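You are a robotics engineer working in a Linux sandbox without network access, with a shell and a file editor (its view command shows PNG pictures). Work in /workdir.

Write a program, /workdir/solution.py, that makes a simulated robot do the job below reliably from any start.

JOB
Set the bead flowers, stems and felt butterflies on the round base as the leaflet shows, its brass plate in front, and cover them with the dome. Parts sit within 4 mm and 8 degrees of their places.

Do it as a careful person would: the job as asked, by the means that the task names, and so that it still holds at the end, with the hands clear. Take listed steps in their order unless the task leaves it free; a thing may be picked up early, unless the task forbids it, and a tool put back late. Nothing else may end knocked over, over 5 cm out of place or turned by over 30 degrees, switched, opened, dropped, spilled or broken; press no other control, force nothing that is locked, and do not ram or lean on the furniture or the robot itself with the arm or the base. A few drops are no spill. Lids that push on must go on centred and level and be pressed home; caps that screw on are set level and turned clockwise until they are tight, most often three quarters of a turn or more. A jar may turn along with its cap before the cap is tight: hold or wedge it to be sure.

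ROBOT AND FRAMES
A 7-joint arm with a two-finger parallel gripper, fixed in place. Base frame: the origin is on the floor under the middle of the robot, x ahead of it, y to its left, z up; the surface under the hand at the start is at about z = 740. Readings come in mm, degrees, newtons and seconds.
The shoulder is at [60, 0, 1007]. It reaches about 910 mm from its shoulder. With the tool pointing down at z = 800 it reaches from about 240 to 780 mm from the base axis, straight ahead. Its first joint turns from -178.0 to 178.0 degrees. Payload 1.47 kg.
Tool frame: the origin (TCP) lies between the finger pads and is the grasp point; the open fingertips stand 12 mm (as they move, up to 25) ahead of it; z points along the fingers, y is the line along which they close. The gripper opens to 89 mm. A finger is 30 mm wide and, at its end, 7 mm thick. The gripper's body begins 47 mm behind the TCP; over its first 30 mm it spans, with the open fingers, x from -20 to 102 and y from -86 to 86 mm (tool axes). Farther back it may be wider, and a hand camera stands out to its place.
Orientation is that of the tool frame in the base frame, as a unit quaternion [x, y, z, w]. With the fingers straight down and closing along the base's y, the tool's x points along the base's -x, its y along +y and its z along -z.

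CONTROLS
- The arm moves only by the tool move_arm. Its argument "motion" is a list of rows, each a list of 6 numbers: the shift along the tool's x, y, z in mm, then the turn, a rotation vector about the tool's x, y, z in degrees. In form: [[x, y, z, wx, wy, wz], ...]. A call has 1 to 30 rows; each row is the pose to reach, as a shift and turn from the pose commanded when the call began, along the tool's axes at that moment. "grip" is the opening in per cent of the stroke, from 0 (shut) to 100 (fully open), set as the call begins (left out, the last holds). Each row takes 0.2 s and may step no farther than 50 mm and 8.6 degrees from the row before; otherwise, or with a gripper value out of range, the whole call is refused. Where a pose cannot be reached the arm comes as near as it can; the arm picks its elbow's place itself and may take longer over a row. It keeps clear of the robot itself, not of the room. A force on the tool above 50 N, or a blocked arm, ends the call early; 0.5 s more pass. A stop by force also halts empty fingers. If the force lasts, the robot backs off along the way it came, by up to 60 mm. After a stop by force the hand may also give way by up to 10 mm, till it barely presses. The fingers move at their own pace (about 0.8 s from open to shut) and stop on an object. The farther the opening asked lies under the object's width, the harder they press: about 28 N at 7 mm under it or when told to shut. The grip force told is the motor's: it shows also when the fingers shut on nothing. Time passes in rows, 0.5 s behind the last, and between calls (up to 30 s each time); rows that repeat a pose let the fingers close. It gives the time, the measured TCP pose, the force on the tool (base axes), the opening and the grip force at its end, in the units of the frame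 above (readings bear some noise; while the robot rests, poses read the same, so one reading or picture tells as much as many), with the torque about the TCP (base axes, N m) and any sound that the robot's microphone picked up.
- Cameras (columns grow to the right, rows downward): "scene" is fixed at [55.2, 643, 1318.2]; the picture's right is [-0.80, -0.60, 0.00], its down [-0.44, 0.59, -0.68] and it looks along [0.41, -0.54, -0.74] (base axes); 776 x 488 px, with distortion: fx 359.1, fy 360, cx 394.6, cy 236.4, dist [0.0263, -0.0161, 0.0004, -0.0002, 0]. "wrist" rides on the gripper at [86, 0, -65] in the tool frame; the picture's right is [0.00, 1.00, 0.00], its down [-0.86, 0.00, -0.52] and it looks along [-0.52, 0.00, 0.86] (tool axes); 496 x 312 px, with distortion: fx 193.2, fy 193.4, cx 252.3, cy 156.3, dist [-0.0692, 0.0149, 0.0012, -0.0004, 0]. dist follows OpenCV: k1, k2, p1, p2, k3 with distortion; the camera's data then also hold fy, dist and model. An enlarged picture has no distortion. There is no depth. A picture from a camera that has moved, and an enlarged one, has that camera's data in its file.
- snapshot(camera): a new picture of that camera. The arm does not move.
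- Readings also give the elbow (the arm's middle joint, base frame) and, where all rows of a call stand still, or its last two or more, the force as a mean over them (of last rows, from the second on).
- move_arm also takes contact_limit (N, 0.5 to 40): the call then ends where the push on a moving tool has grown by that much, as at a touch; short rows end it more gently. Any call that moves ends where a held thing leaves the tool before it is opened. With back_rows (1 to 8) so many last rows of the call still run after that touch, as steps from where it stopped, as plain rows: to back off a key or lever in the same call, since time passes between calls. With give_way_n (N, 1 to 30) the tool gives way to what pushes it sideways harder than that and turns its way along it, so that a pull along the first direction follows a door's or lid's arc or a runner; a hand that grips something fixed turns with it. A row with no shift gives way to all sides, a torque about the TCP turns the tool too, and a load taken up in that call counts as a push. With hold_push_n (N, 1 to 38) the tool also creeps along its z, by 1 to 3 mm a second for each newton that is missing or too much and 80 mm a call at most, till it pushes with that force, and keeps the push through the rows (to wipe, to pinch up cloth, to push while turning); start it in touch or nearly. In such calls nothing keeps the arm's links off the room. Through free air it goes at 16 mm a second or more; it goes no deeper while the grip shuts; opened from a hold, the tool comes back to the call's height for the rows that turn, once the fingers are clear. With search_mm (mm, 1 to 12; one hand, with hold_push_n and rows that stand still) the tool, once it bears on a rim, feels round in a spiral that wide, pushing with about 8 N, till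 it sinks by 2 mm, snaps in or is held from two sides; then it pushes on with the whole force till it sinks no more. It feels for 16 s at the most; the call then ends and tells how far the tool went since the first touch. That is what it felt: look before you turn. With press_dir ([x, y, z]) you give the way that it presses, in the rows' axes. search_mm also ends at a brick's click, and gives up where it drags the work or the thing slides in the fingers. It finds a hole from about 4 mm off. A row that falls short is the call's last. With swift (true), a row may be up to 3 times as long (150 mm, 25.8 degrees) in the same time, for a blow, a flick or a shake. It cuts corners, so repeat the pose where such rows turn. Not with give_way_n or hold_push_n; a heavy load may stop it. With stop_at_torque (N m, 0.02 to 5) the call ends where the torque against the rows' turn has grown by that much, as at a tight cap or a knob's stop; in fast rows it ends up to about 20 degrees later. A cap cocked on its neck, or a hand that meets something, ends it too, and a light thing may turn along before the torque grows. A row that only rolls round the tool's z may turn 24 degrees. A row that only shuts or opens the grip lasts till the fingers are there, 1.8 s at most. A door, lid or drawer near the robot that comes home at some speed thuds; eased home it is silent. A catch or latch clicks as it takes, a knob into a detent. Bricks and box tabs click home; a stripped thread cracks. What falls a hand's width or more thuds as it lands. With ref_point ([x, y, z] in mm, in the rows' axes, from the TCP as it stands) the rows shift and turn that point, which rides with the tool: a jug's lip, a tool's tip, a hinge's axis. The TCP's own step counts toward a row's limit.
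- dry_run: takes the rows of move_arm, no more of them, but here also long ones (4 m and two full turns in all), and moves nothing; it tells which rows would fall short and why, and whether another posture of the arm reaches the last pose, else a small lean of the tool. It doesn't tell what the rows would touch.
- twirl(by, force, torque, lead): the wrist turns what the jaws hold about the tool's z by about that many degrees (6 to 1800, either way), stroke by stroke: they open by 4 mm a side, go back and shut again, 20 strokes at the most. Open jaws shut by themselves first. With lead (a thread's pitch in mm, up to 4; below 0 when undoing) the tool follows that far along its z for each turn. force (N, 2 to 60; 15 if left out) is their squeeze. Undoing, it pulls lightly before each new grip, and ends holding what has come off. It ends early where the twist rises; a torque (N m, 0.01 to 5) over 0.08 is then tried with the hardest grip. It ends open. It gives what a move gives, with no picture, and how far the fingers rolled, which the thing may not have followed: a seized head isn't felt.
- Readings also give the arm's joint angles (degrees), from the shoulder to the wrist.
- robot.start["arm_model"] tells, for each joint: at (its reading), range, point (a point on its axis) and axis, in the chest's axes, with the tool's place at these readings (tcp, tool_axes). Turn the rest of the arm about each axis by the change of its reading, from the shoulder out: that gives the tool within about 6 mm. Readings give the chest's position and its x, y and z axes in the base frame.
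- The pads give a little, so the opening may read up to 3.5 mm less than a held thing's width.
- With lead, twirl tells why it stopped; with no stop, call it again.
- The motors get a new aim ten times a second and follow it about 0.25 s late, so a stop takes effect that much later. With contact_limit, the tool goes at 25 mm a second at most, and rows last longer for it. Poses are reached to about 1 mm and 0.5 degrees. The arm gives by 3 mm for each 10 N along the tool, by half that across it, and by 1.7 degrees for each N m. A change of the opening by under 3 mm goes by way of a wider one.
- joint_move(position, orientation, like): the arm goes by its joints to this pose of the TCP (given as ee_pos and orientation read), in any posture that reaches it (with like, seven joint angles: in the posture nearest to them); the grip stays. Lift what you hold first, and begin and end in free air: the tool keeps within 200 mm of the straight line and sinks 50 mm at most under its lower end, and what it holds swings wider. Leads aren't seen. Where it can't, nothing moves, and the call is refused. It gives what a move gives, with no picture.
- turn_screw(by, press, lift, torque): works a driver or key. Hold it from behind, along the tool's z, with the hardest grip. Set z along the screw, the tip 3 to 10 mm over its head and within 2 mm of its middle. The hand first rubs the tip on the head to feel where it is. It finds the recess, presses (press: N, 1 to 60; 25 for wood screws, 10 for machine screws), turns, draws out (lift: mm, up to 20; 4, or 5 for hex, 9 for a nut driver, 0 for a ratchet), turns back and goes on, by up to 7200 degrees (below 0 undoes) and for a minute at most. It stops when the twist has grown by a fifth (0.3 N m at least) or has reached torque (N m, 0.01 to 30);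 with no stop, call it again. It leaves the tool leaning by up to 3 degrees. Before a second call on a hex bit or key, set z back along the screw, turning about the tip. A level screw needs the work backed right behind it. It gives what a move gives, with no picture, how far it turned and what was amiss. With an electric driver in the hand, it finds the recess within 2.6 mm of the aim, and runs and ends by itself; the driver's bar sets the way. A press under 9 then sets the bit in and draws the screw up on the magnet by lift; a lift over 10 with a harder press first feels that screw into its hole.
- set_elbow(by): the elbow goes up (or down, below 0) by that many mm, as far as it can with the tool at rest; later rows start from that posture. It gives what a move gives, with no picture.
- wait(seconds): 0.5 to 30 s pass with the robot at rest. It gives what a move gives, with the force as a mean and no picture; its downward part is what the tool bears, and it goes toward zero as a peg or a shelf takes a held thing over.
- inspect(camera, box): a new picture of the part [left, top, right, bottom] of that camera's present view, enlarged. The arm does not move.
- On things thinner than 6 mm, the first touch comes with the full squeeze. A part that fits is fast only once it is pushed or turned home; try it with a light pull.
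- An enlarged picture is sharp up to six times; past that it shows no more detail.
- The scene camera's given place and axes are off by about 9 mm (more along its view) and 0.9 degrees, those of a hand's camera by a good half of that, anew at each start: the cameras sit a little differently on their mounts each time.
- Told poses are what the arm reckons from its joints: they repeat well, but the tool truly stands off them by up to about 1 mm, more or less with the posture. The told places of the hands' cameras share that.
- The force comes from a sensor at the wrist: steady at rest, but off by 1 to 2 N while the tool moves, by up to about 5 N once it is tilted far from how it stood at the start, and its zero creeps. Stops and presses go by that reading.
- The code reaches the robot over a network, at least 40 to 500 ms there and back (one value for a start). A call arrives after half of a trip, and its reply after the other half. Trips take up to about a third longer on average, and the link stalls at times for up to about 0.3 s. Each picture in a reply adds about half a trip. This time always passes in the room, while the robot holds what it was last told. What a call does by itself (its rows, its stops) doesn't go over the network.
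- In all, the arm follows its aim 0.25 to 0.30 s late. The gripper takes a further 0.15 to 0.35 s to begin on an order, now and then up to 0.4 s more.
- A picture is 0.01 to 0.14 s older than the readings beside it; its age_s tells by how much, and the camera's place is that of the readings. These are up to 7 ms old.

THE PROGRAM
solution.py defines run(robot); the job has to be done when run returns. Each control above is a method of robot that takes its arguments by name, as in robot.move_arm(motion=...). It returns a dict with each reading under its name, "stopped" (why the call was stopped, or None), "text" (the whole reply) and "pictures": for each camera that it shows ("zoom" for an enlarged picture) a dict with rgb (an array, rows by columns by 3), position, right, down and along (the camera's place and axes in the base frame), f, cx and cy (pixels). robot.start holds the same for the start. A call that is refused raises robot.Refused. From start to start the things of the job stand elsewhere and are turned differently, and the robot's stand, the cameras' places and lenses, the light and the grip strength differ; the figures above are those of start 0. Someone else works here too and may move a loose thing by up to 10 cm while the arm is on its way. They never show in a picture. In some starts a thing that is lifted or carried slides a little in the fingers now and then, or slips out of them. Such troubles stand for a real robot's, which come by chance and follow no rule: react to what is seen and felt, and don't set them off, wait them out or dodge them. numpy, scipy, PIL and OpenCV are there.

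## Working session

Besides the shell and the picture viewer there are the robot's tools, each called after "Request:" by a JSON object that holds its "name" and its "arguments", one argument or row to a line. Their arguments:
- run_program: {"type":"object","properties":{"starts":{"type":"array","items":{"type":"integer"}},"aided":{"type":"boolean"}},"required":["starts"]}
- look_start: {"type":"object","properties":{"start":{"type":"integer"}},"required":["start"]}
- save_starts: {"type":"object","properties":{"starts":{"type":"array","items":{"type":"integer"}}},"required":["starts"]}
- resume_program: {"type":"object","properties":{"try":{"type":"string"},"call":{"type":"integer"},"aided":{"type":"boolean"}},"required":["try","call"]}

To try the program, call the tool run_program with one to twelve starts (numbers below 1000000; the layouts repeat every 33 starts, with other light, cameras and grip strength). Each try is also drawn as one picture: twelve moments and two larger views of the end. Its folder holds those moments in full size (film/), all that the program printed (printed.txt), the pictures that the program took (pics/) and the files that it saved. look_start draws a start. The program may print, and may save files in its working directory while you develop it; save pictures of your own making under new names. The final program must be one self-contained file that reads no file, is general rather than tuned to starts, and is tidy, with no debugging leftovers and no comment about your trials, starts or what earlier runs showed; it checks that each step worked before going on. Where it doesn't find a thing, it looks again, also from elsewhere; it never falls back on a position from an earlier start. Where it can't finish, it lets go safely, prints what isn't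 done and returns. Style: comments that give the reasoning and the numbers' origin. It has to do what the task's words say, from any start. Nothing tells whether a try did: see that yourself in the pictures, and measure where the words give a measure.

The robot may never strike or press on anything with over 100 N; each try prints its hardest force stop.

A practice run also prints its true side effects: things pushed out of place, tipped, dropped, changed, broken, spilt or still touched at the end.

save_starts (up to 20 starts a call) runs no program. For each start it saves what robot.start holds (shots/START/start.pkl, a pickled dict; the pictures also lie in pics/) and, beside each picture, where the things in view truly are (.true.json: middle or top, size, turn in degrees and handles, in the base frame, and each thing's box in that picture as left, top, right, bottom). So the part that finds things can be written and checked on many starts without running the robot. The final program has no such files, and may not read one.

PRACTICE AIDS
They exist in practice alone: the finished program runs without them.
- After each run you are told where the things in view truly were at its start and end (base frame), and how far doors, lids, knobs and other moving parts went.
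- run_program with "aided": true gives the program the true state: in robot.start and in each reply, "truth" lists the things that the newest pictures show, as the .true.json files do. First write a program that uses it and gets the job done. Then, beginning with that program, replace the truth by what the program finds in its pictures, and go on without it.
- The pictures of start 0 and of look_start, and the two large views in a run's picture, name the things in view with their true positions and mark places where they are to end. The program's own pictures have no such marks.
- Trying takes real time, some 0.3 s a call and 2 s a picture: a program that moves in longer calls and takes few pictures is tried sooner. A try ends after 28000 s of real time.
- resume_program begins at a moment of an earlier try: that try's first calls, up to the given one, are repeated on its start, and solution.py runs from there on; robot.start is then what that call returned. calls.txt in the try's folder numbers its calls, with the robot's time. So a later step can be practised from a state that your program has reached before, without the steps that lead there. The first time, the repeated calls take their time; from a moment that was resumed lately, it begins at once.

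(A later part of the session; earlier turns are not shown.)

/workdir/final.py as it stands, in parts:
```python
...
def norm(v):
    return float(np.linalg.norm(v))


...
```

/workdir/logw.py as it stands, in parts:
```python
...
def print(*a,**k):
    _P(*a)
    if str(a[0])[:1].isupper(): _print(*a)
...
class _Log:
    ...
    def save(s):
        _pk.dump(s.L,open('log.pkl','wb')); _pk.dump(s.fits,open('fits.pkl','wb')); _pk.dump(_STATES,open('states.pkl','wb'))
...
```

Request:
{"name": "run_program", "arguments": {
  "starts": [330,334,339,343,347,351],
  "aided": false
}}

```text
start 330: the program ran to its end; ended at 692 s after 385 calls; force stops 0; side effects: none; picture: runs/032_start330/film.png
truly, at the start (base frame, mm): round walnut base middle [449.0, 414.0, 765.0], turned -45.0 degrees; red bead flower middle [498.0, 159.0, 765.0], turned -45.0 degrees; yellow bead flower middle [544.0, 113.0, 765.0], turned -45.0 degrees; pink bead flower middle [436.0, 213.0, 765.0], turned -139.0 degrees; short brass stem middle [201.0, 456.0, 776.0], turned -45.0 degrees; orange felt butterfly middle [283.0, 658.0, 781.0], turned -45.0 degrees; medium brass stem middle [163.0, 495.0, 788.0], turned -45.0 degrees; blue felt butterfly middle [251.0, 541.0, 781.0], turned -45.0 degrees; long brass stem middle [240.0, 417.0, 800.0], turned -45.0 degrees; purple felt butterfly middle [364.0, 576.0, 781.0], turned -45.0 degrees; clear display dome middle [622.0, 248.0, 831.0], turned -45.0 degrees; grey bead board middle [414.0, 378.0, 757.0], turned -45.0 degrees
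truly, at the end (base frame, mm): round walnut base middle [449.0, 414.0, 765.0], turned -45.0 degrees; red bead flower middle [411.0, 376.0, 780.0], turned -30.0 degrees; yellow bead flower middle [439.0, 474.0, 780.0], turned 15.0 degrees; pink bead flower middle [509.0, 403.0, 780.0], turned -122.0 degrees; orange felt butterfly middle [462.0, 375.0, 822.0], turned -45.0 degrees; medium brass stem middle [411.0, 427.0, 802.0], turned -76.0 degrees; blue felt butterfly middle [411.0, 426.0, 846.0], turned -45.0 degrees; long brass stem middle [465.0, 429.0, 815.0], turned -77.0 degrees; purple felt butterfly middle [465.0, 429.0, 871.0], turned -45.0 degrees; clear display dome middle [449.0, 414.0, 853.0], turned -15.0 degrees; grey bead board middle [414.0, 378.0, 757.0], turned -45.0 degrees; dome display leaflet middle [587.0, 593.0, 873.0], turned -44.0 degrees
Done: all parts are set and covered.

start 334: the program ran to its end; ended at 710 s after 386 calls; force stops 0; side effects: none; picture: runs/032_start334/film.png
truly, at the start (base frame, mm): round walnut base middle [399.0, 460.0, 765.0], turned 47.0 degrees; red bead flower middle [498.0, 230.0, 765.0], turned -45.0 degrees; yellow bead flower middle [544.0, 184.0, 765.0], turned -45.0 degrees; pink bead flower middle [453.0, 276.0, 765.0], turned -45.0 degrees; short brass stem middle [201.0, 527.0, 776.0], turned -45.0 degrees; orange felt butterfly middle [283.0, 728.0, 781.0], turned -45.0 degrees; medium brass stem middle [163.0, 566.0, 788.0], turned -45.0 degrees; blue felt butterfly middle [251.0, 612.0, 781.0], turned -45.0 degrees; long brass stem middle [240.0, 488.0, 800.0], turned -45.0 degrees; purple felt butterfly middle [364.0, 647.0, 781.0], turned -45.0 degrees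; clear display dome middle [622.0, 318.0, 831.0], turned -45.0 degrees; grey bead board middle [414.0, 449.0, 757.0], turned -45.0 degrees
truly, at the end (base frame, mm): round walnut base middle [403.0, 457.0, 765.0], turned -45.0 degrees; red bead flower middle [365.0, 419.0, 780.0], turned -117.0 degrees; yellow bead flower middle [392.0, 517.0, 780.0], turned -87.0 degrees; pink bead flower middle [463.0, 448.0, 780.0], turned -97.0 degrees; orange felt butterfly middle [416.0, 419.0, 822.0], turned -45.0 degrees; medium brass stem middle [364.0, 470.0, 802.0], turned -76.0 degrees; blue felt butterfly middle [364.0, 470.0, 846.0], turned -44.0 degrees; long brass stem middle [418.0, 473.0, 815.0], turned -62.0 degrees; purple felt butterfly middle [419.0, 473.0, 871.0], turned -45.0 degrees; clear display dome middle [403.0, 459.0, 853.0], turned -15.0 degrees; grey bead board middle [414.0, 449.0, 757.0], turned -45.0 degrees; dome display leaflet middle [583.0, 661.0, 873.0], turned -46.0 degrees
Done: all parts are set and covered.

start 339: the program ran to its end; ended at 588 s after 360 calls; force stops 0; side effects: none; picture: runs/032_start339/film.png
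truly, at the start (base frame, mm): round walnut base middle [414.0, 520.0, 765.0], turned -45.0 degrees; red bead flower middle [463.0, 265.0, 765.0], turned -45.0 degrees; yellow bead flower middle [509.0, 219.0, 765.0], turned -45.0 degrees; pink bead flower middle [417.0, 311.0, 765.0], turned -45.0 degrees; short brass stem middle [170.0, 540.0, 776.0], turned -5.0 degrees; orange felt butterfly middle [248.0, 764.0, 781.0], turned -45.0 degrees; medium brass stem middle [127.0, 601.0, 788.0], turned -45.0 degrees; blue felt butterfly middle [216.0, 647.0, 781.0], turned -45.0 degrees; long brass stem middle [205.0, 523.0, 800.0], turned -45.0 degrees; purple felt butterfly middle [329.0, 682.0, 781.0], turned -45.0 degrees; clear display dome middle [572.0, 364.0, 831.0], turned -51.0 degrees
truly, at the end (base frame, mm): round walnut base middle [414.0, 520.0, 765.0], turned -45.0 degrees; red bead flower middle [376.0, 483.0, 780.0], turned -15.0 degrees; yellow bead flower middle [403.0, 580.0, 780.0], turned 0.0 degrees; pink bead flower middle [474.0, 509.0, 780.0], turned 60.0 degrees; orange felt butterfly middle [427.0, 482.0, 822.0], turned -45.0 degrees; blue felt butterfly middle [376.0, 533.0, 846.0], turned -45.0 degrees; purple felt butterfly middle [429.0, 536.0, 871.0], turned -46.0 degrees; clear display dome middle [415.0, 519.0, 853.0], turned -36.0 degrees; grey bead board middle [378.0, 484.0, 757.0], turned -45.0 degrees; dome display leaflet middle [579.0, 684.0, 873.0], turned -50.0 degrees
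Done: all parts are set and covered.

start 343: the program ran to its end; ended at 721 s after 421 calls; force stops 0; side effects: none; picture: runs/032_start343/film.png
truly, at the start (base frame, mm): round walnut base middle [484.0, 449.0, 765.0], turned -45.0 degrees; red bead flower middle [534.0, 195.0, 765.0], turned -45.0 degrees; yellow bead flower middle [580.0, 149.0, 765.0], turned -45.0 degrees; pink bead flower middle [498.0, 250.0, 765.0], turned -7.0 degrees; short brass stem middle [237.0, 491.0, 776.0], turned -45.0 degrees; orange felt butterfly middle [318.0, 693.0, 781.0], turned -45.0 degrees; medium brass stem middle [198.0, 530.0, 788.0], turned -45.0 degrees; blue felt butterfly middle [286.0, 576.0, 781.0], turned -45.0 degrees; long brass stem middle [276.0, 453.0, 800.0], turned -45.0 degrees; purple felt butterfly middle [400.0, 612.0, 781.0], turned -45.0 degrees; clear display dome middle [658.0, 283.0, 831.0], turned -45.0 degrees; grey bead board middle [449.0, 414.0, 757.0], turned -45.0 degrees
truly, at the end (base frame, mm): round walnut base middle [484.0, 449.0, 765.0], turned -45.0 degrees; red bead flower middle [447.0, 411.0, 780.0], turned -30.0 degrees; yellow bead flower middle [474.0, 509.0, 780.0], turned 16.0 degrees; pink bead flower middle [544.0, 438.0, 780.0], turned 7.0 degrees; orange felt butterfly middle [497.0, 411.0, 822.0], turned -44.0 degrees; blue felt butterfly middle [446.0, 462.0, 846.0], turned -45.0 degrees; long brass stem middle [500.0, 465.0, 815.0], turned -57.0 degrees; purple felt butterfly middle [500.0, 465.0, 871.0], turned -45.0 degrees; clear display dome middle [486.0, 449.0, 853.0], turned -30.0 degrees; grey bead board middle [449.0, 414.0, 757.0], turned -45.0 degrees; dome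 display leaflet middle [689.0, 573.0, 873.0], turned -44.0 degrees
Done: all parts are set and covered.

start 347: the program ran to its end; ended at 622 s after 346 calls; force stops 0; side effects: none; picture: runs/032_start347/film.png
truly, at the start (base frame, mm): round walnut base middle [414.0, 449.0, 765.0], turned -45.0 degrees; red bead flower middle [463.0, 195.0, 765.0], turned -45.0 degrees; yellow bead flower middle [509.0, 149.0, 765.0], turned -45.0 degrees; pink bead flower middle [417.0, 240.0, 765.0], turned -45.0 degrees; short brass stem middle [166.0, 491.0, 776.0], turned -45.0 degrees; orange felt butterfly middle [247.0, 693.0, 781.0], turned -45.0 degrees; medium brass stem middle [127.0, 530.0, 788.0], turned -45.0 degrees; blue felt butterfly middle [216.0, 576.0, 781.0], turned -45.0 degrees; long brass stem middle [205.0, 453.0, 800.0], turned -45.0 degrees; purple felt butterfly middle [329.0, 612.0, 781.0], turned -45.0 degrees; clear display dome middle [587.0, 283.0, 831.0], turned -45.0 degrees
truly, at the end (base frame, mm): round walnut base middle [414.0, 449.0, 765.0], turned -45.0 degrees; red bead flower middle [376.0, 412.0, 780.0], turned -30.0 degrees; yellow bead flower middle [403.0, 509.0, 780.0], turned 15.0 degrees; pink bead flower middle [474.0, 439.0, 780.0], turned 6.0 degrees; orange felt butterfly middle [426.0, 411.0, 822.0], turned -45.0 degrees; blue felt butterfly middle [376.0, 462.0, 846.0], turned -45.0 degrees; purple felt butterfly middle [429.0, 465.0, 871.0], turned -45.0 degrees; clear display dome middle [415.0, 449.0, 853.0], turned -14.0 degrees; grey bead board middle [378.0, 414.0, 757.0], turned -45.0 degrees; dome display leaflet middle [569.0, 616.0, 873.0], turned -48.0 degrees
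Done: all parts are set and covered.

start 351: the program ran to its end; ended at 600 s after 378 calls; force stops 0; side effects: none; picture: runs/032_start351/film.png
truly, at the start (base frame, mm): round walnut base middle [414.0, 449.0, 765.0], turned -45.0 degrees; red bead flower middle [463.0, 195.0, 765.0], turned -45.0 degrees; yellow bead flower middle [509.0, 149.0, 765.0], turned -45.0 degrees; pink bead flower middle [423.0, 260.0, 765.0], turned 149.0 degrees; short brass stem middle [166.0, 491.0, 776.0], turned -45.0 degrees; orange felt butterfly middle [247.0, 693.0, 781.0], turned -45.0 degrees; medium brass stem middle [127.0, 530.0, 788.0], turned -45.0 degrees; blue felt butterfly middle [216.0, 576.0, 781.0], turned -45.0 degrees; long brass stem middle [205.0, 453.0, 800.0], turned -45.0 degrees; purple felt butterfly middle [329.0, 612.0, 781.0], turned -45.0 degrees; clear display dome middle [587.0, 283.0, 831.0], turned -45.0 degrees; grey bead board middle [378.0, 414.0, 757.0], turned -45.0 degrees
truly, at the end (base frame, mm): round walnut base middle [414.0, 449.0, 765.0], turned -45.0 degrees; red bead flower middle [376.0, 411.0, 780.0], turned -30.0 degrees; yellow bead flower middle [403.0, 509.0, 780.0], turned 0.0 degrees; pink bead flower middle [474.0, 438.0, 780.0], turned 150.0 degrees; orange felt butterfly middle [427.0, 410.0, 822.0], turned -45.0 degrees; blue felt butterfly middle [376.0, 462.0, 846.0], turned -45.0 degrees; purple felt butterfly middle [429.0, 465.0, 871.0], turned -45.0 degrees; clear display dome middle [414.0, 450.0, 853.0], turned -15.0 degrees; grey bead board middle [378.0, 414.0, 757.0], turned -45.0 degrees; dome display leaflet middle [583.0, 616.0, 873.0], turned -45.0 degrees
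Done: all parts are set and covered.
```

```bash
cd /workdir && ls runs/032_start330 runs/032_start330/film | head -40
```

```text
runs/032_start330:
calls.txt
film
film.png
pics
printed.txt
solution.py

runs/032_start330/film:
00_0s.png
01_28s.png
02_85s.png
03_117s.png
04_148s.png
05_184s.png
06_231s.png
07_291s.png
08_360s.png
09_475s.png
10_588s.png
11_692s.png
```

View /workdir/runs/032_start334/film.png

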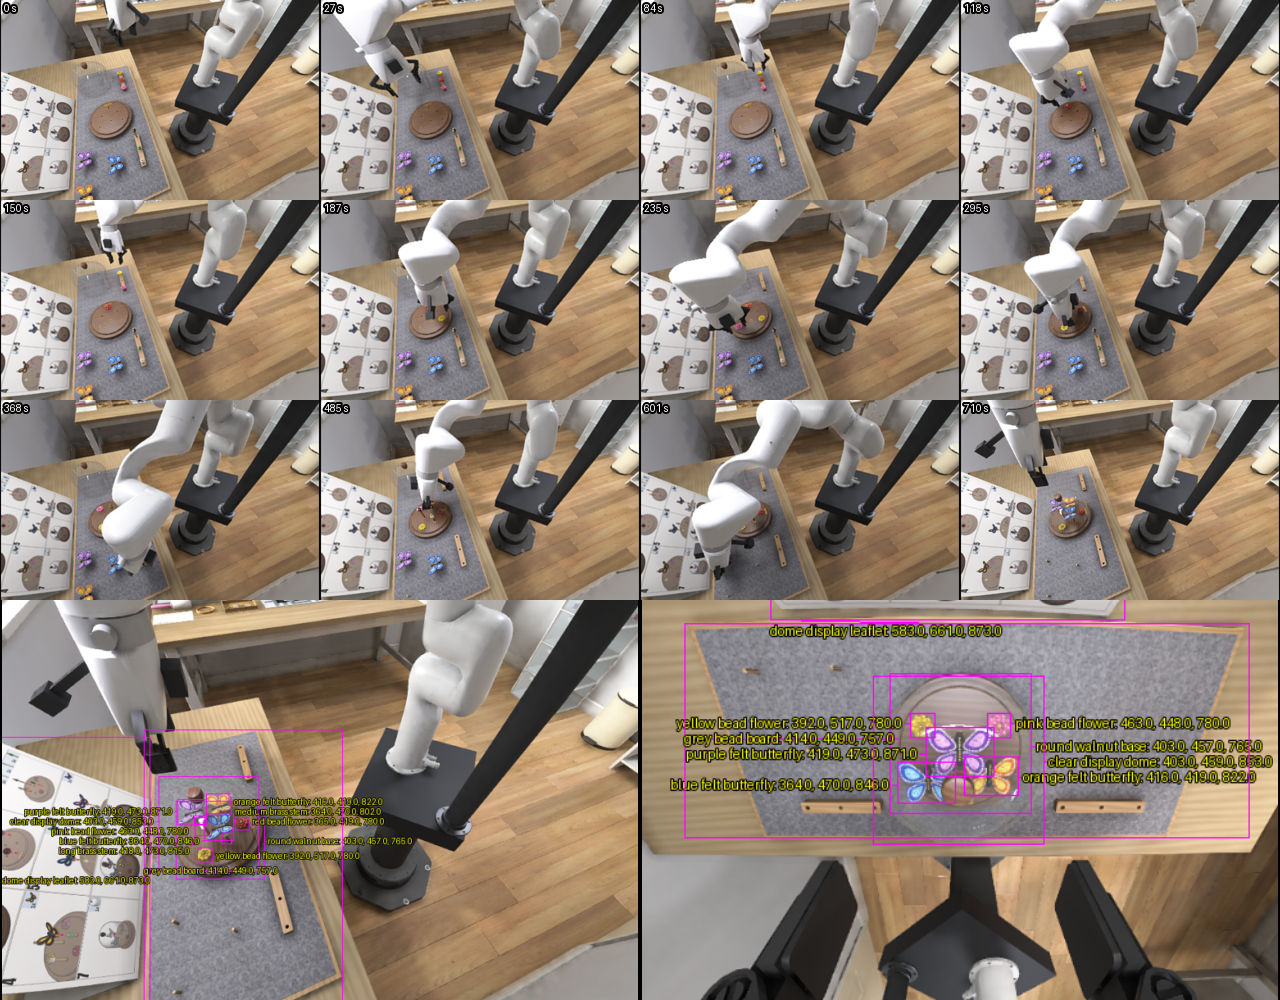

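```bash
cd /workdir && ls runs | head -50; ls runs/001*/pics 2>/dev/null | head -30; ls *.png pics | head -40
```

```text
002_start1
004_start4
005_start0
006_start0
007_start0
007_start5
007_start8
008_start5
009_start5
010_start10
010_start11
010_start15
010_start2
010_start20
010_start3
011_start0
012_start5
013_start3
013_start5
014_start1
014_start3
015_start14
015_start18
015_start4
015_start8
016_start4
017_start0
017_start10
017_start11
017_start12
017_start13
017_start14
017_start15
017_start2
017_start4
017_start6
017_start7
017_start9
018_start16
018_start17
018_start19
018_start20
018_start21
018_start22
018_start33
018_start34
019_start35
019_start36
019_start37
019_start39
m.png
m2.png
m3.png
m_36.png
m_46.png

pics:
```

```bash
cd /workdir && ls runs/002_start1/pics | head -60; ls runs/004_start4/pics | head -40; ls runs/032_start334/pics | head -40
```

```text
000_scene.json
000_scene.png
000_wrist.json
000_wrist.png
000_scene.json
000_scene.png
000_wrist.json
000_wrist.png
000_scene.json
000_scene.png
000_wrist.json
000_wrist.png
003_wrist.json
003_wrist.png
004_zoom.json
004_zoom.png
007_zoom.json
007_zoom.png
010_zoom.json
010_zoom.png
014_zoom.json
014_zoom.png
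017_zoom.json
017_zoom.png
019_zoom.json
019_zoom.png
022_wrist.json
022_wrist.png
023_wrist.json
023_wrist.png
025_wrist.json
025_wrist.png
028_zoom.json
028_zoom.png
029_zoom.json
029_zoom.png
030_zoom.json
030_zoom.png
031_zoom.json
031_zoom.png
032_zoom.json
032_zoom.png
033_zoom.json
033_zoom.png
037_zoom.json
037_zoom.png
041_zoom.json
041_zoom.png
```

```bash
cd /workdir && find . -name "*.png" -newer start0/pics/000_scene.png -not -path "./runs/0[1-3]*" -not -path "./shots/*" | head -60; ls runs/002_start1 runs/004_start4; ls /tmp/*.png 2>/dev/null | head -50
```

```text
./m_46.png
./m2.png
./m_36.png
./m3.png
./runs/008_start5/a1.png
./runs/008_start5/a5.png
./runs/008_start5/b4.png
./runs/008_start5/a3.png
./runs/008_start5/a2.png
./runs/008_start5/c8.png
./runs/008_start5/d7.png
./runs/008_start5/c0.png
./runs/008_start5/c4.png
./runs/008_start5/c2.png
./runs/008_start5/a7.png
./runs/008_start5/b7.png
./runs/008_start5/a6.png
./runs/008_start5/c6.png
./runs/008_start5/c7.png
./runs/008_start5/a0.png
./runs/008_start5/b2.png
./runs/008_start5/e.png
./runs/008_start5/b8.png
./runs/008_start5/a4.png
./runs/008_start5/d8.png
./runs/008_start5/b6.png
./runs/008_start5/a8.png
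./runs/008_start5/c1.png
./runs/008_start5/c3.png
./runs/008_start5/b0.png
./runs/008_start5/d6.png
./runs/008_start5/b3.png
./runs/008_start5/c5.png
./runs/008_start5/b1.png
./runs/008_start5/b5.png
./runs/006_start0/Fr0.png
./runs/006_start0/L22.png
./runs/006_start0/L10.png
./runs/006_start0/U0.png
./runs/006_start0/B2.png
./runs/006_start0/D2.png
./runs/006_start0/D0.png
./runs/006_start0/U2.png
./runs/006_start0/U3.png
./runs/006_start0/B0.png
./runs/006_start0/L20.png
./runs/006_start0/B1.png
./runs/006_start0/Fr1.png
./runs/006_start0/L11.png
./runs/006_start0/L12.png
./runs/006_start0/L21.png
./runs/006_start0/L02.png
./runs/006_start0/L01.png
./runs/006_start0/Fp0.png
./runs/006_start0/U1.png
./runs/006_start0/D1.png
./runs/006_start0/L00.png
./runs/006_start0/S0.png
./runs/006_start0/S1.png
./runs/006_start0/Fp1.png
runs/002_start1:
pics

runs/004_start4:
pics
```

View /workdir/runs/032_start334/pics/025_wrist.png

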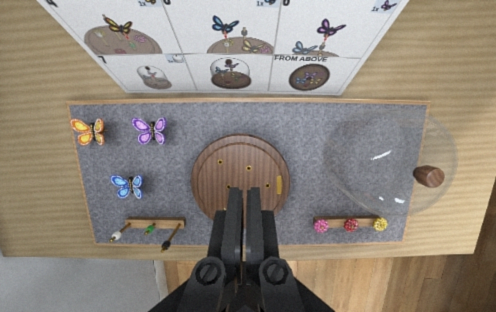

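```bash
cd /workdir && python -c "
from PIL import Image
ims=[[Image.open(f'runs/006_start0/L{r}{c}.png') for c in range(3)] for r in range(3)]
w,h=ims[0][0].size; print(w,h)
m=Image.new('RGB',(3*w,3*h))
for r in range(3):
  for c in range(3): m.paste(ims[r][c],(c*w,r*h))
m.save('m.png')"
```

```text
496 312
```

View /workdir/m.png

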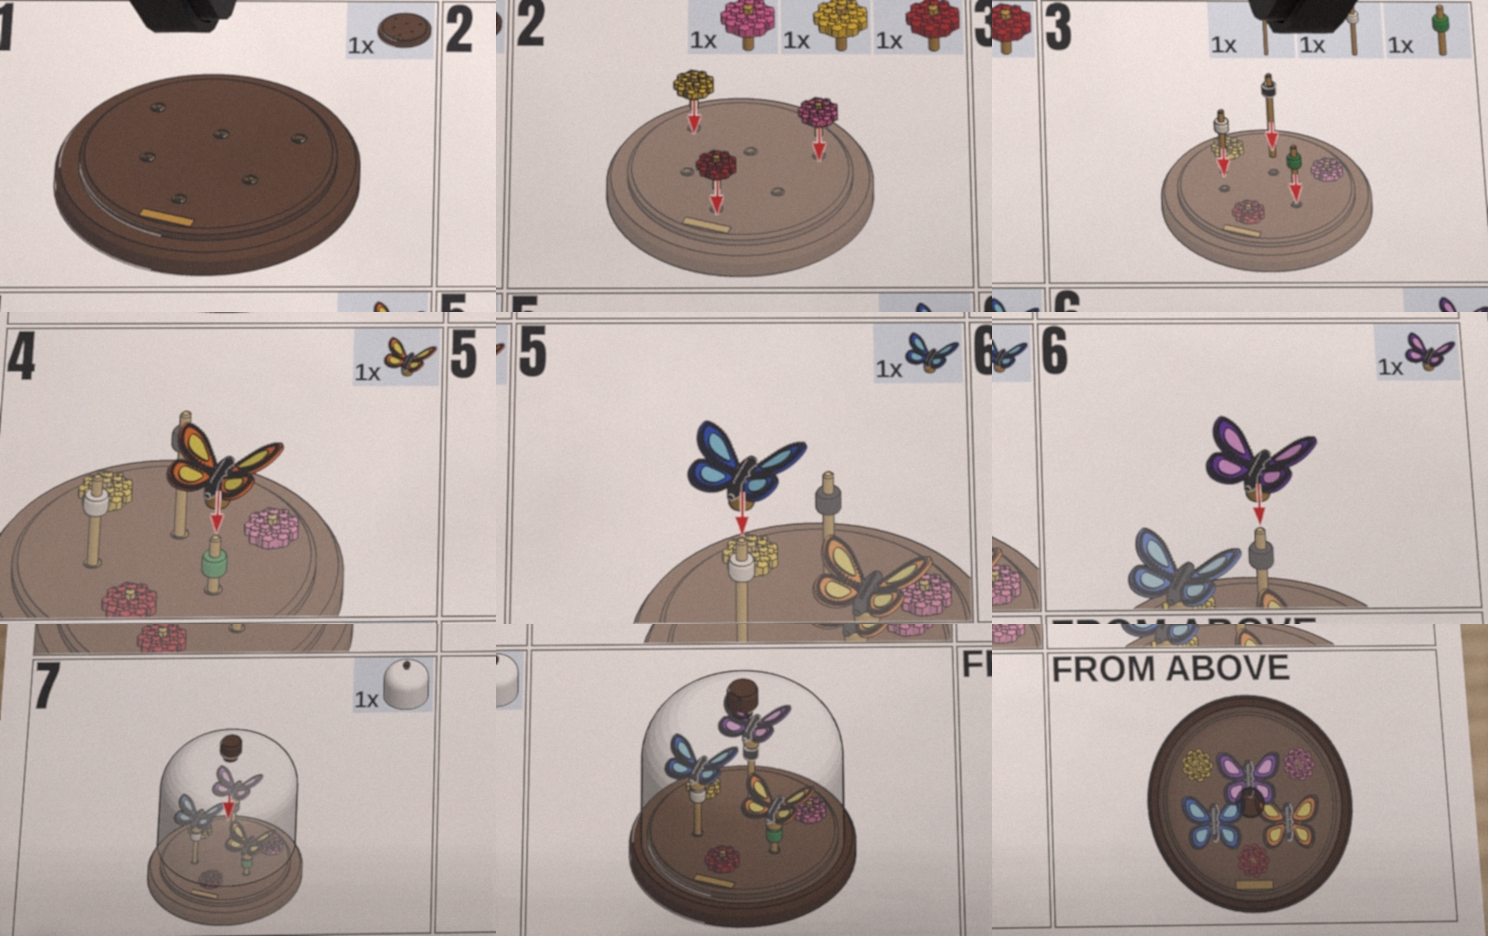

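```bash
cd /workdir && cmp final.py solution.py && echo same && cmp solution.py runs/032_start330/solution.py && echo "same as run 032" && ls runs | tail -8 && ls drops.txt resume.txt 2>&1
```

```text
same
same as run 032
030_start275
031_start239
032_start330
032_start334
032_start339
032_start343
032_start347
032_start351
ls: cannot access 'drops.txt': No such file or directory
resume.txt
```

Request:
{"name": "run_program", "arguments": {
  "starts": [23,24,25,26,27,28,29,30,31,32],
  "aided": false
}}

```text
start 23: the program ran to its end; ended at 623 s after 368 calls; force stops 0; side effects: none; picture: runs/033_start23/film.png
truly, at the start (base frame, mm): round walnut base middle [520.0, 484.0, 765.0], turned -45.0 degrees; red bead flower middle [569.0, 230.0, 765.0], turned -45.0 degrees; yellow bead flower middle [615.0, 184.0, 765.0], turned -45.0 degrees; pink bead flower middle [523.0, 276.0, 765.0], turned -45.0 degrees; short brass stem middle [265.0, 515.0, 776.0], turned 7.0 degrees; orange felt butterfly middle [354.0, 728.0, 781.0], turned -45.0 degrees; medium brass stem middle [233.0, 566.0, 788.0], turned -45.0 degrees; blue felt butterfly middle [322.0, 612.0, 781.0], turned -45.0 degrees; long brass stem middle [311.0, 488.0, 800.0], turned -45.0 degrees; purple felt butterfly middle [435.0, 647.0, 781.0], turned -45.0 degrees; clear display dome middle [693.0, 318.0, 831.0], turned -45.0 degrees
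truly, at the end (base frame, mm): round walnut base middle [520.0, 484.0, 765.0], turned -45.0 degrees; red bead flower middle [482.0, 447.0, 780.0], turned -30.0 degrees; yellow bead flower middle [509.0, 544.0, 780.0], turned 0.0 degrees; pink bead flower middle [580.0, 474.0, 780.0], turned 0.0 degrees; short brass stem middle [532.0, 447.0, 790.0], turned -8.0 degrees; orange felt butterfly middle [532.0, 447.0, 822.0], turned -45.0 degrees; medium brass stem middle [482.0, 497.0, 802.0], turned -63.0 degrees; blue felt butterfly middle [482.0, 497.0, 846.0], turned -45.0 degrees; long brass stem middle [535.0, 500.0, 815.0], turned -59.0 degrees; purple felt butterfly middle [535.0, 500.0, 871.0], turned -45.0 degrees; clear display dome middle [520.0, 485.0, 853.0], turned -30.0 degrees; grey bead board middle [484.0, 449.0, 757.0], turned -45.0 degrees; dome display leaflet middle [671.0, 652.0, 873.0], turned -44.0 degrees
Done: all parts are set and covered.

start 24: the program ran to its end; ended at 624 s after 361 calls; force stops 0; side effects: none; picture: runs/033_start24/film.png
truly, at the start (base frame, mm): round walnut base middle [484.0, 378.0, 765.0], turned -45.0 degrees; red bead flower middle [534.0, 124.0, 765.0], turned -45.0 degrees; yellow bead flower middle [580.0, 78.0, 765.0], turned -45.0 degrees; pink bead flower middle [488.0, 170.0, 765.0], turned -45.0 degrees; short brass stem middle [237.0, 421.0, 776.0], turned -45.0 degrees; orange felt butterfly middle [318.0, 622.0, 781.0], turned -45.0 degrees; medium brass stem middle [198.0, 460.0, 788.0], turned -45.0 degrees; blue felt butterfly middle [286.0, 506.0, 781.0], turned -45.0 degrees; long brass stem middle [276.0, 382.0, 800.0], turned -45.0 degrees; purple felt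 butterfly middle [400.0, 541.0, 781.0], turned -45.0 degrees; clear display dome middle [658.0, 212.0, 831.0], turned -45.0 degrees; grey bead board middle [449.0, 343.0, 757.0], turned -45.0 degrees
truly, at the end (base frame, mm): round walnut base middle [484.0, 378.0, 765.0], turned -45.0 degrees; red bead flower middle [446.0, 341.0, 780.0], turned -15.0 degrees; yellow bead flower middle [474.0, 438.0, 780.0], turned 0.0 degrees; pink bead flower middle [545.0, 367.0, 780.0], turned -29.0 degrees; orange felt butterfly middle [498.0, 340.0, 822.0], turned -45.0 degrees; blue felt butterfly middle [447.0, 391.0, 846.0], turned -45.0 degrees; purple felt butterfly middle [500.0, 394.0, 871.0], turned -45.0 degrees; clear display dome middle [485.0, 379.0, 853.0], turned -15.0 degrees; grey bead board middle [449.0, 343.0, 757.0], turned -45.0 degrees; dome display leaflet middle [614.0, 565.0, 873.0], turned -45.0 degrees
Done: all parts are set and covered.

start 25: the program ran to its end; ended at 622 s after 383 calls; force stops 0; side effects: none; picture: runs/033_start25/film.png
truly, at the start (base frame, mm): round walnut base middle [449.0, 484.0, 765.0], turned -45.0 degrees; red bead flower middle [498.0, 230.0, 765.0], turned -45.0 degrees; yellow bead flower middle [544.0, 184.0, 765.0], turned -45.0 degrees; pink bead flower middle [442.0, 258.0, 765.0], turned -123.0 degrees; short brass stem middle [201.0, 504.0, 776.0], turned 98.0 degrees; orange felt butterfly middle [283.0, 728.0, 781.0], turned -45.0 degrees; medium brass stem middle [163.0, 566.0, 788.0], turned -45.0 degrees; blue felt butterfly middle [251.0, 612.0, 781.0], turned -45.0 degrees; long brass stem middle [240.0, 488.0, 800.0], turned -45.0 degrees; purple felt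 butterfly middle [364.0, 647.0, 781.0], turned -45.0 degrees; clear display dome middle [622.0, 318.0, 831.0], turned -45.0 degrees; grey bead board middle [414.0, 449.0, 757.0], turned -45.0 degrees
truly, at the end (base frame, mm): round walnut base middle [449.0, 484.0, 765.0], turned -45.0 degrees; red bead flower middle [412.0, 446.0, 780.0], turned -30.0 degrees; yellow bead flower middle [439.0, 545.0, 780.0], turned 15.0 degrees; pink bead flower middle [509.0, 474.0, 780.0], turned -139.0 degrees; orange felt butterfly middle [462.0, 446.0, 822.0], turned -45.0 degrees; blue felt butterfly middle [411.0, 497.0, 846.0], turned -45.0 degrees; purple felt butterfly middle [465.0, 500.0, 871.0], turned -45.0 degrees; clear display dome middle [450.0, 484.0, 853.0], turned -30.0 degrees; grey bead board middle [414.0, 449.0, 757.0], turned -45.0 degrees; dome display leaflet middle [621.0, 639.0, 873.0], turned -47.0 degrees
Done: all parts are set and covered.

start 26: the program ran to its end; ended at 760 s after 360 calls; force stops 0; side effects: none; picture: runs/033_start26/film.png
truly, at the start (base frame, mm): round walnut base middle [520.0, 343.0, 765.0], turned -45.0 degrees; red bead flower middle [569.0, 88.0, 765.0], turned -45.0 degrees; yellow bead flower middle [615.0, 43.0, 765.0], turned -45.0 degrees; pink bead flower middle [533.0, 149.0, 765.0], turned 141.0 degrees; short brass stem middle [272.0, 385.0, 776.0], turned -45.0 degrees; orange felt butterfly middle [354.0, 587.0, 781.0], turned -45.0 degrees; medium brass stem middle [233.0, 424.0, 788.0], turned -45.0 degrees; blue felt butterfly middle [322.0, 470.0, 781.0], turned -45.0 degrees; long brass stem middle [311.0, 347.0, 800.0], turned -45.0 degrees; purple felt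 butterfly middle [435.0, 506.0, 781.0], turned -45.0 degrees; clear display dome middle [693.0, 177.0, 831.0], turned -45.0 degrees
truly, at the end (base frame, mm): round walnut base middle [520.0, 343.0, 765.0], turned -45.0 degrees; red bead flower middle [482.0, 306.0, 780.0], turned -25.0 degrees; yellow bead flower middle [509.0, 403.0, 780.0], turned 0.0 degrees; pink bead flower middle [580.0, 332.0, 780.0], turned 154.0 degrees; orange felt butterfly middle [532.0, 305.0, 822.0], turned -45.0 degrees; medium brass stem middle [481.0, 356.0, 802.0], turned -74.0 degrees; blue felt butterfly middle [482.0, 356.0, 846.0], turned -44.0 degrees; long brass stem middle [535.0, 359.0, 815.0], turned -64.0 degrees; purple felt butterfly middle [535.0, 359.0, 871.0], turned -45.0 degrees; clear display dome middle [520.0, 342.0, 853.0], turned -30.0 degrees; grey bead board middle [484.0, 308.0, 757.0], turned -45.0 degrees; dome display leaflet middle [625.0, 555.0, 873.0], turned -44.0 degrees
Done: all parts are set and covered.

start 27: the program ran to its end; ended at 692 s after 387 calls; force stops 0; side effects: none; picture: runs/033_start27/film.png
truly, at the start (base frame, mm): round walnut base middle [449.0, 555.0, 765.0], turned -45.0 degrees; red bead flower middle [498.0, 301.0, 765.0], turned -45.0 degrees; yellow bead flower middle [544.0, 255.0, 765.0], turned -45.0 degrees; pink bead flower middle [452.0, 347.0, 765.0], turned -45.0 degrees; short brass stem middle [186.0, 593.0, 776.0], turned -159.0 degrees; orange felt butterfly middle [283.0, 799.0, 781.0], turned -45.0 degrees; medium brass stem middle [163.0, 636.0, 788.0], turned -45.0 degrees; blue felt butterfly middle [251.0, 682.0, 781.0], turned -45.0 degrees; long brass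 stem middle [240.0, 559.0, 800.0], turned -45.0 degrees; purple felt butterfly middle [364.0, 718.0, 781.0], turned -45.0 degrees; clear display dome middle [622.0, 389.0, 831.0], turned -45.0 degrees; grey bead board middle [414.0, 520.0, 757.0], turned -45.0 degrees
truly, at the end (base frame, mm): round walnut base middle [449.0, 555.0, 765.0], turned -45.0 degrees; red bead flower middle [411.0, 518.0, 780.0], turned -30.0 degrees; yellow bead flower middle [438.0, 615.0, 780.0], turned -30.0 degrees; pink bead flower middle [509.0, 544.0, 780.0], turned 0.0 degrees; orange felt butterfly middle [462.0, 517.0, 822.0], turned -45.0 degrees; medium brass stem middle [411.0, 568.0, 802.0], turned -74.0 degrees; blue felt butterfly middle [411.0, 568.0, 846.0], turned -45.0 degrees; purple felt butterfly middle [465.0, 571.0, 871.0], turned -45.0 degrees; clear display dome middle [448.0, 554.0, 853.0], turned -15.0 degrees; grey bead board middle [414.0, 520.0, 757.0], turned -45.0 degrees; dome display leaflet middle [669.0, 650.0, 873.0], turned -44.0 degrees
Done: all parts are set and covered.

start 28: the program ran to its end; ended at 615 s after 371 calls; force stops 0; side effects: none; picture: runs/033_start28/film.png
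truly, at the start (base frame, mm): round walnut base middle [449.0, 343.0, 765.0], turned -45.0 degrees; red bead flower middle [499.0, 88.0, 765.0], turned -45.0 degrees; yellow bead flower middle [544.0, 43.0, 765.0], turned -45.0 degrees; pink bead flower middle [453.0, 134.0, 765.0], turned -45.0 degrees; short brass stem middle [214.0, 397.0, 776.0], turned -78.0 degrees; orange felt butterfly middle [283.0, 587.0, 781.0], turned -45.0 degrees; medium brass stem middle [163.0, 424.0, 788.0], turned -45.0 degrees; blue felt butterfly middle [251.0, 470.0, 781.0], turned -45.0 degrees; long brass stem middle [240.0, 347.0, 800.0], turned -45.0 degrees; purple felt butterfly middle [364.0, 506.0, 781.0], turned -45.0 degrees; clear display dome middle [622.0, 177.0, 831.0], turned -45.0 degrees; grey bead board middle [414.0, 308.0, 757.0], turned -45.0 degrees
truly, at the end (base frame, mm): round walnut base middle [449.0, 343.0, 765.0], turned -45.0 degrees; red bead flower middle [411.0, 306.0, 780.0], turned -15.0 degrees; yellow bead flower middle [439.0, 403.0, 780.0], turned 0.0 degrees; pink bead flower middle [509.0, 332.0, 780.0], turned -31.0 degrees; orange felt butterfly middle [462.0, 305.0, 822.0], turned -45.0 degrees; medium brass stem middle [411.0, 356.0, 802.0], turned -78.0 degrees; blue felt butterfly middle [411.0, 356.0, 846.0], turned -45.0 degrees; purple felt butterfly middle [465.0, 358.0, 871.0], turned -45.0 degrees; clear display dome middle [449.0, 344.0, 853.0], turned -15.0 degrees; grey bead board middle [414.0, 308.0, 757.0], turned -45.0 degrees; dome display leaflet middle [603.0, 508.0, 873.0], turned -45.0 degrees
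Done: all parts are set and covered.

start 29: the program ran to its end; ended at 615 s after 361 calls; force stops 0; side effects: none; picture: runs/033_start29/film.png
truly, at the start (base frame, mm): round walnut base middle [520.0, 484.0, 765.0], turned -45.0 degrees; red bead flower middle [566.0, 213.0, 766.0], turned 53.0 degrees; yellow bead flower middle [618.0, 158.0, 765.0], turned 87.0 degrees; pink bead flower middle [523.0, 276.0, 765.0], turned -45.0 degrees; short brass stem middle [272.0, 527.0, 776.0], turned -45.0 degrees; orange felt butterfly middle [354.0, 728.0, 781.0], turned -45.0 degrees; medium brass stem middle [233.0, 566.0, 788.0], turned -45.0 degrees; blue felt butterfly middle [322.0, 612.0, 781.0], turned -45.0 degrees; long brass stem middle [311.0, 488.0, 800.0], turned -45.0 degrees; purple felt butterfly middle [435.0, 647.0, 781.0], turned -45.0 degrees; clear display dome middle [693.0, 318.0, 831.0], turned -45.0 degrees
truly, at the end (base frame, mm): round walnut base middle [520.0, 484.0, 765.0], turned -45.0 degrees; red bead flower middle [482.0, 447.0, 780.0], turned 85.0 degrees; yellow bead flower middle [509.0, 544.0, 780.0], turned 118.0 degrees; pink bead flower middle [579.0, 474.0, 780.0], turned -31.0 degrees; orange felt butterfly middle [533.0, 446.0, 822.0], turned -45.0 degrees; blue felt butterfly middle [482.0, 497.0, 846.0], turned -45.0 degrees; purple felt butterfly middle [535.0, 500.0, 871.0], turned -46.0 degrees; clear display dome middle [521.0, 483.0, 853.0], turned -18.0 degrees; grey bead board middle [484.0, 449.0, 757.0], turned -45.0 degrees; dome display leaflet middle [664.0, 674.0, 873.0], turned -50.0 degrees
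Done: all parts are set and covered.

start 30: the program ran to its end; ended at 691 s after 393 calls; force stops 0; side effects: none; picture: runs/033_start30/film.png
truly, at the start (base frame, mm): round walnut base middle [414.0, 449.0, 765.0], turned -45.0 degrees; red bead flower middle [464.0, 174.0, 765.0], turned 104.0 degrees; yellow bead flower middle [509.0, 149.0, 765.0], turned -45.0 degrees; pink bead flower middle [394.0, 241.0, 765.0], turned -71.0 degrees; short brass stem middle [139.0, 491.0, 776.0], turned 61.0 degrees; orange felt butterfly middle [247.0, 693.0, 781.0], turned -45.0 degrees; medium brass stem middle [127.0, 530.0, 788.0], turned -45.0 degrees; blue felt butterfly middle [216.0, 576.0, 781.0], turned -45.0 degrees; long brass stem middle [205.0, 453.0, 800.0], turned -45.0 degrees; purple felt butterfly middle [329.0, 612.0, 781.0], turned -45.0 degrees; clear display dome middle [587.0, 283.0, 831.0], turned -45.0 degrees; grey bead board middle [378.0, 414.0, 757.0], turned -45.0 degrees
truly, at the end (base frame, mm): round walnut base middle [414.0, 449.0, 765.0], turned -45.0 degrees; red bead flower middle [376.0, 411.0, 780.0], turned 135.0 degrees; yellow bead flower middle [403.0, 509.0, 780.0], turned -44.0 degrees; pink bead flower middle [474.0, 439.0, 780.0], turned -73.0 degrees; orange felt butterfly middle [427.0, 411.0, 822.0], turned -46.0 degrees; blue felt butterfly middle [376.0, 462.0, 846.0], turned -45.0 degrees; purple felt butterfly middle [429.0, 464.0, 871.0], turned -46.0 degrees; clear display dome middle [413.0, 449.0, 853.0], turned -15.0 degrees; grey bead board middle [378.0, 414.0, 757.0], turned -45.0 degrees; dome display leaflet middle [617.0, 565.0, 873.0], turned -43.0 degrees
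Trouble: a move ended early (stopped in row 1: the held thing left the tool; the commanded pose is now the measured one)
Done: all parts are set and covered.

start 31: the program ran to its end; ended at 979 s after 507 calls; force stops 0; side effects: none; picture: runs/033_start31/film.png
truly, at the start (base frame, mm): round walnut base middle [431.0, 475.0, 765.0], turned 142.0 degrees; red bead flower middle [534.0, 265.0, 765.0], turned -45.0 degrees; yellow bead flower middle [580.0, 219.0, 765.0], turned -45.0 degrees; pink bead flower middle [478.0, 321.0, 765.0], turned 148.0 degrees; short brass stem middle [237.0, 562.0, 776.0], turned -45.0 degrees; orange felt butterfly middle [318.0, 764.0, 781.0], turned -45.0 degrees; medium brass stem middle [198.0, 601.0, 788.0], turned -45.0 degrees; blue felt butterfly middle [286.0, 647.0, 781.0], turned -45.0 degrees; long brass stem middle [276.0, 523.0, 800.0], turned -45.0 degrees; purple felt butterfly middle [399.0, 682.0, 781.0], turned -45.0 degrees; clear display dome middle [658.0, 354.0, 831.0], turned -45.0 degrees
truly, at the end (base frame, mm): round walnut base middle [498.0, 528.0, 765.0], turned -46.0 degrees; red bead flower middle [460.0, 490.0, 780.0], turned 179.0 degrees; yellow bead flower middle [488.0, 589.0, 780.0], turned 83.0 degrees; pink bead flower middle [558.0, 516.0, 780.0], turned -2.0 degrees; short brass stem middle [511.0, 490.0, 790.0], turned -47.0 degrees; orange felt butterfly middle [511.0, 490.0, 822.0], turned -45.0 degrees; medium brass stem middle [460.0, 541.0, 802.0], turned -72.0 degrees; blue felt butterfly middle [460.0, 542.0, 846.0], turned -46.0 degrees; long brass stem middle [514.0, 543.0, 815.0], turned -60.0 degrees; purple felt butterfly middle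 [514.0, 543.0, 871.0], turned -46.0 degrees; clear display dome middle [499.0, 528.0, 853.0], turned -15.0 degrees; dome display leaflet middle [636.0, 672.0, 873.0], turned -45.0 degrees; grey bead board middle [449.0, 485.0, 757.0], turned -45.0 degrees
Trouble: a move ended early (it fell short)
Done: all parts are set and covered.

start 32: the program ran to its end; ended at 703 s after 376 calls; force stops 0; side effects: none; picture: runs/033_start32/film.png
truly, at the start (base frame, mm): round walnut base middle [520.0, 484.0, 765.0], turned -45.0 degrees; red bead flower middle [569.0, 230.0, 765.0], turned -45.0 degrees; yellow bead flower middle [632.0, 195.0, 765.0], turned 25.0 degrees; pink bead flower middle [523.0, 276.0, 765.0], turned -45.0 degrees; short brass stem middle [272.0, 527.0, 776.0], turned -45.0 degrees; orange felt butterfly middle [354.0, 728.0, 781.0], turned -45.0 degrees; medium brass stem middle [233.0, 566.0, 788.0], turned -45.0 degrees; blue felt butterfly middle [322.0, 612.0, 781.0], turned -45.0 degrees; long brass stem middle [311.0, 488.0, 800.0], turned -45.0 degrees; purple felt butterfly middle [435.0, 647.0, 781.0], turned -45.0 degrees; clear display dome middle [693.0, 318.0, 831.0], turned -45.0 degrees
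truly, at the end (base frame, mm): round walnut base middle [520.0, 484.0, 765.0], turned -45.0 degrees; red bead flower middle [482.0, 447.0, 780.0], turned -30.0 degrees; yellow bead flower middle [509.0, 545.0, 780.0], turned 69.0 degrees; pink bead flower middle [579.0, 474.0, 780.0], turned -75.0 degrees; orange felt butterfly middle [533.0, 446.0, 822.0], turned -45.0 degrees; blue felt butterfly middle [481.0, 497.0, 846.0], turned -45.0 degrees; long brass stem middle [535.0, 500.0, 815.0], turned -74.0 degrees; purple felt butterfly middle [535.0, 500.0, 871.0], turned -45.0 degrees; clear display dome middle [520.0, 485.0, 853.0], turned -17.0 degrees; grey bead board middle [484.0, 449.0, 757.0], turned -45.0 degrees; dome display leaflet middle [712.0, 622.0, 873.0], turned -43.0 degrees
Trouble: a move ended early (stopped in row 2: the held thing left the tool; the commanded pose is now the measured one)
Done: all parts are set and covered.
```

```bash
cd /workdir; cat > t53.py <<'EOF'
import numpy as np
H=dict(red=(0,-53,780),yellow=(-50,35,780),pink=(50,35,780),orange=(36,-18,822),blue=(-36,-18,846),purple=(0,22,871),dome=(0,0,853))
# base(x,y,yaw), red, yellow, pink, orange, blue, purple, dome, butterfly yaws: as reported by run 033
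D={23:((520,484,-45),(482,447,780),(509,544,780),(580,474,780),(532,447,822),(482,497,846),(535,500,871),(520,485,853),(-45,-45,-45)),
24:((484,378,-45),(446,341,780),(474,438,780),(545,367,780),(498,340,822),(447,391,846),(500,394,871),(485,379,853),(-45,-45,-45)),
25:((449,484,-45),(412,446,780),(439,545,780),(509,474,780),(462,446,822),(411,497,846),(465,500,871),(450,484,853),(-45,-45,-45)),
26:((520,343,-45),(482,306,780),(509,403,780),(580,332,780),(532,305,822),(482,356,846),(535,359,871),(520,342,853),(-45,-44,-45)),
27:((449,555,-45),(411,518,780),(438,615,780),(509,544,780),(462,517,822),(411,568,846),(465,571,871),(448,554,853),(-45,-45,-45)),
28:((449,343,-45),(411,306,780),(439,403,780),(509,332,780),(462,305,822),(411,356,846),(465,358,871),(449,344,853),(-45,-45,-45)),
29:((520,484,-45),(482,447,780),(509,544,780),(579,474,780),(533,446,822),(482,497,846),(535,500,871),(521,483,853),(-45,-45,-46)),
30:((414,449,-45),(376,411,780),(403,509,780),(474,439,780),(427,411,822),(376,462,846),(429,464,871),(413,449,853),(-46,-45,-46)),
31:((498,528,-46),(460,490,780),(488,589,780),(558,516,780),(511,490,822),(460,542,846),(514,543,871),(499,528,853),(-45,-46,-46)),
32:((520,484,-45),(482,447,780),(509,545,780),(579,474,780),(533,446,822),(481,497,846),(535,500,871),(520,485,853),(-45,-45,-45))}
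for s,d in D.items():
    x,y,a=d[0]; c,n=np.cos(np.radians(a)),np.sin(np.radians(a))
    e={k:np.linalg.norm(np.array(p)-(x+c*h[0]-n*h[1],y+n*h[0]+c*h[1],h[2])) for (k,h),p in zip(H.items(),d[1:8])}
    print(s,'worst %.1f mm (%s)'%(max(e.values()),max(e,key=e.get)),'butterfly turn',max(abs(b-a) for b in d[8]),'plate off',abs(a+45))
EOF
python t53.py; for s in 30 31 32; do echo == $s; cat runs/033_start$s/printed.txt; grep -n -i "stop\|short\|left the" runs/033_start$s/calls.txt | cut -c1-220 | head -20; done; head -5 runs/033_start31/calls.txt | cut -c1-200
```

```text
23 worst 1.4 mm (orange) butterfly turn 0 plate off 0
24 worst 1.4 mm (dome) butterfly turn 0 plate off 0
25 worst 1.1 mm (yellow) butterfly turn 0 plate off 0
26 worst 1.0 mm (dome) butterfly turn 1 plate off 0
27 worst 1.4 mm (dome) butterfly turn 0 plate off 0
28 worst 1.0 mm (dome) butterfly turn 0 plate off 0
29 worst 1.4 mm (dome) butterfly turn 1 plate off 0
30 worst 1.0 mm (dome) butterfly turn 1 plate off 0
31 worst 1.2 mm (red) butterfly turn 1 plate off 1
32 worst 1.3 mm (pink) butterfly turn 0 plate off 0
== 30
Trouble: a move ended early (stopped in row 1: the held thing left the tool; the commanded pose is now the measured one)
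Done: all parts are set and covered.
== 31
Trouble: a move ended early (it fell short)
Done: all parts are set and covered.
== 32
Trouble: a move ended early (stopped in row 2: the held thing left the tool; the commanded pose is now the measured one)
Done: all parts are set and covered.
1 1.1 s move_arm
2 4.7 s joint_move
3 5.0 s snapshot
4 5.8 s inspect
5 8.4 s move_arm
```

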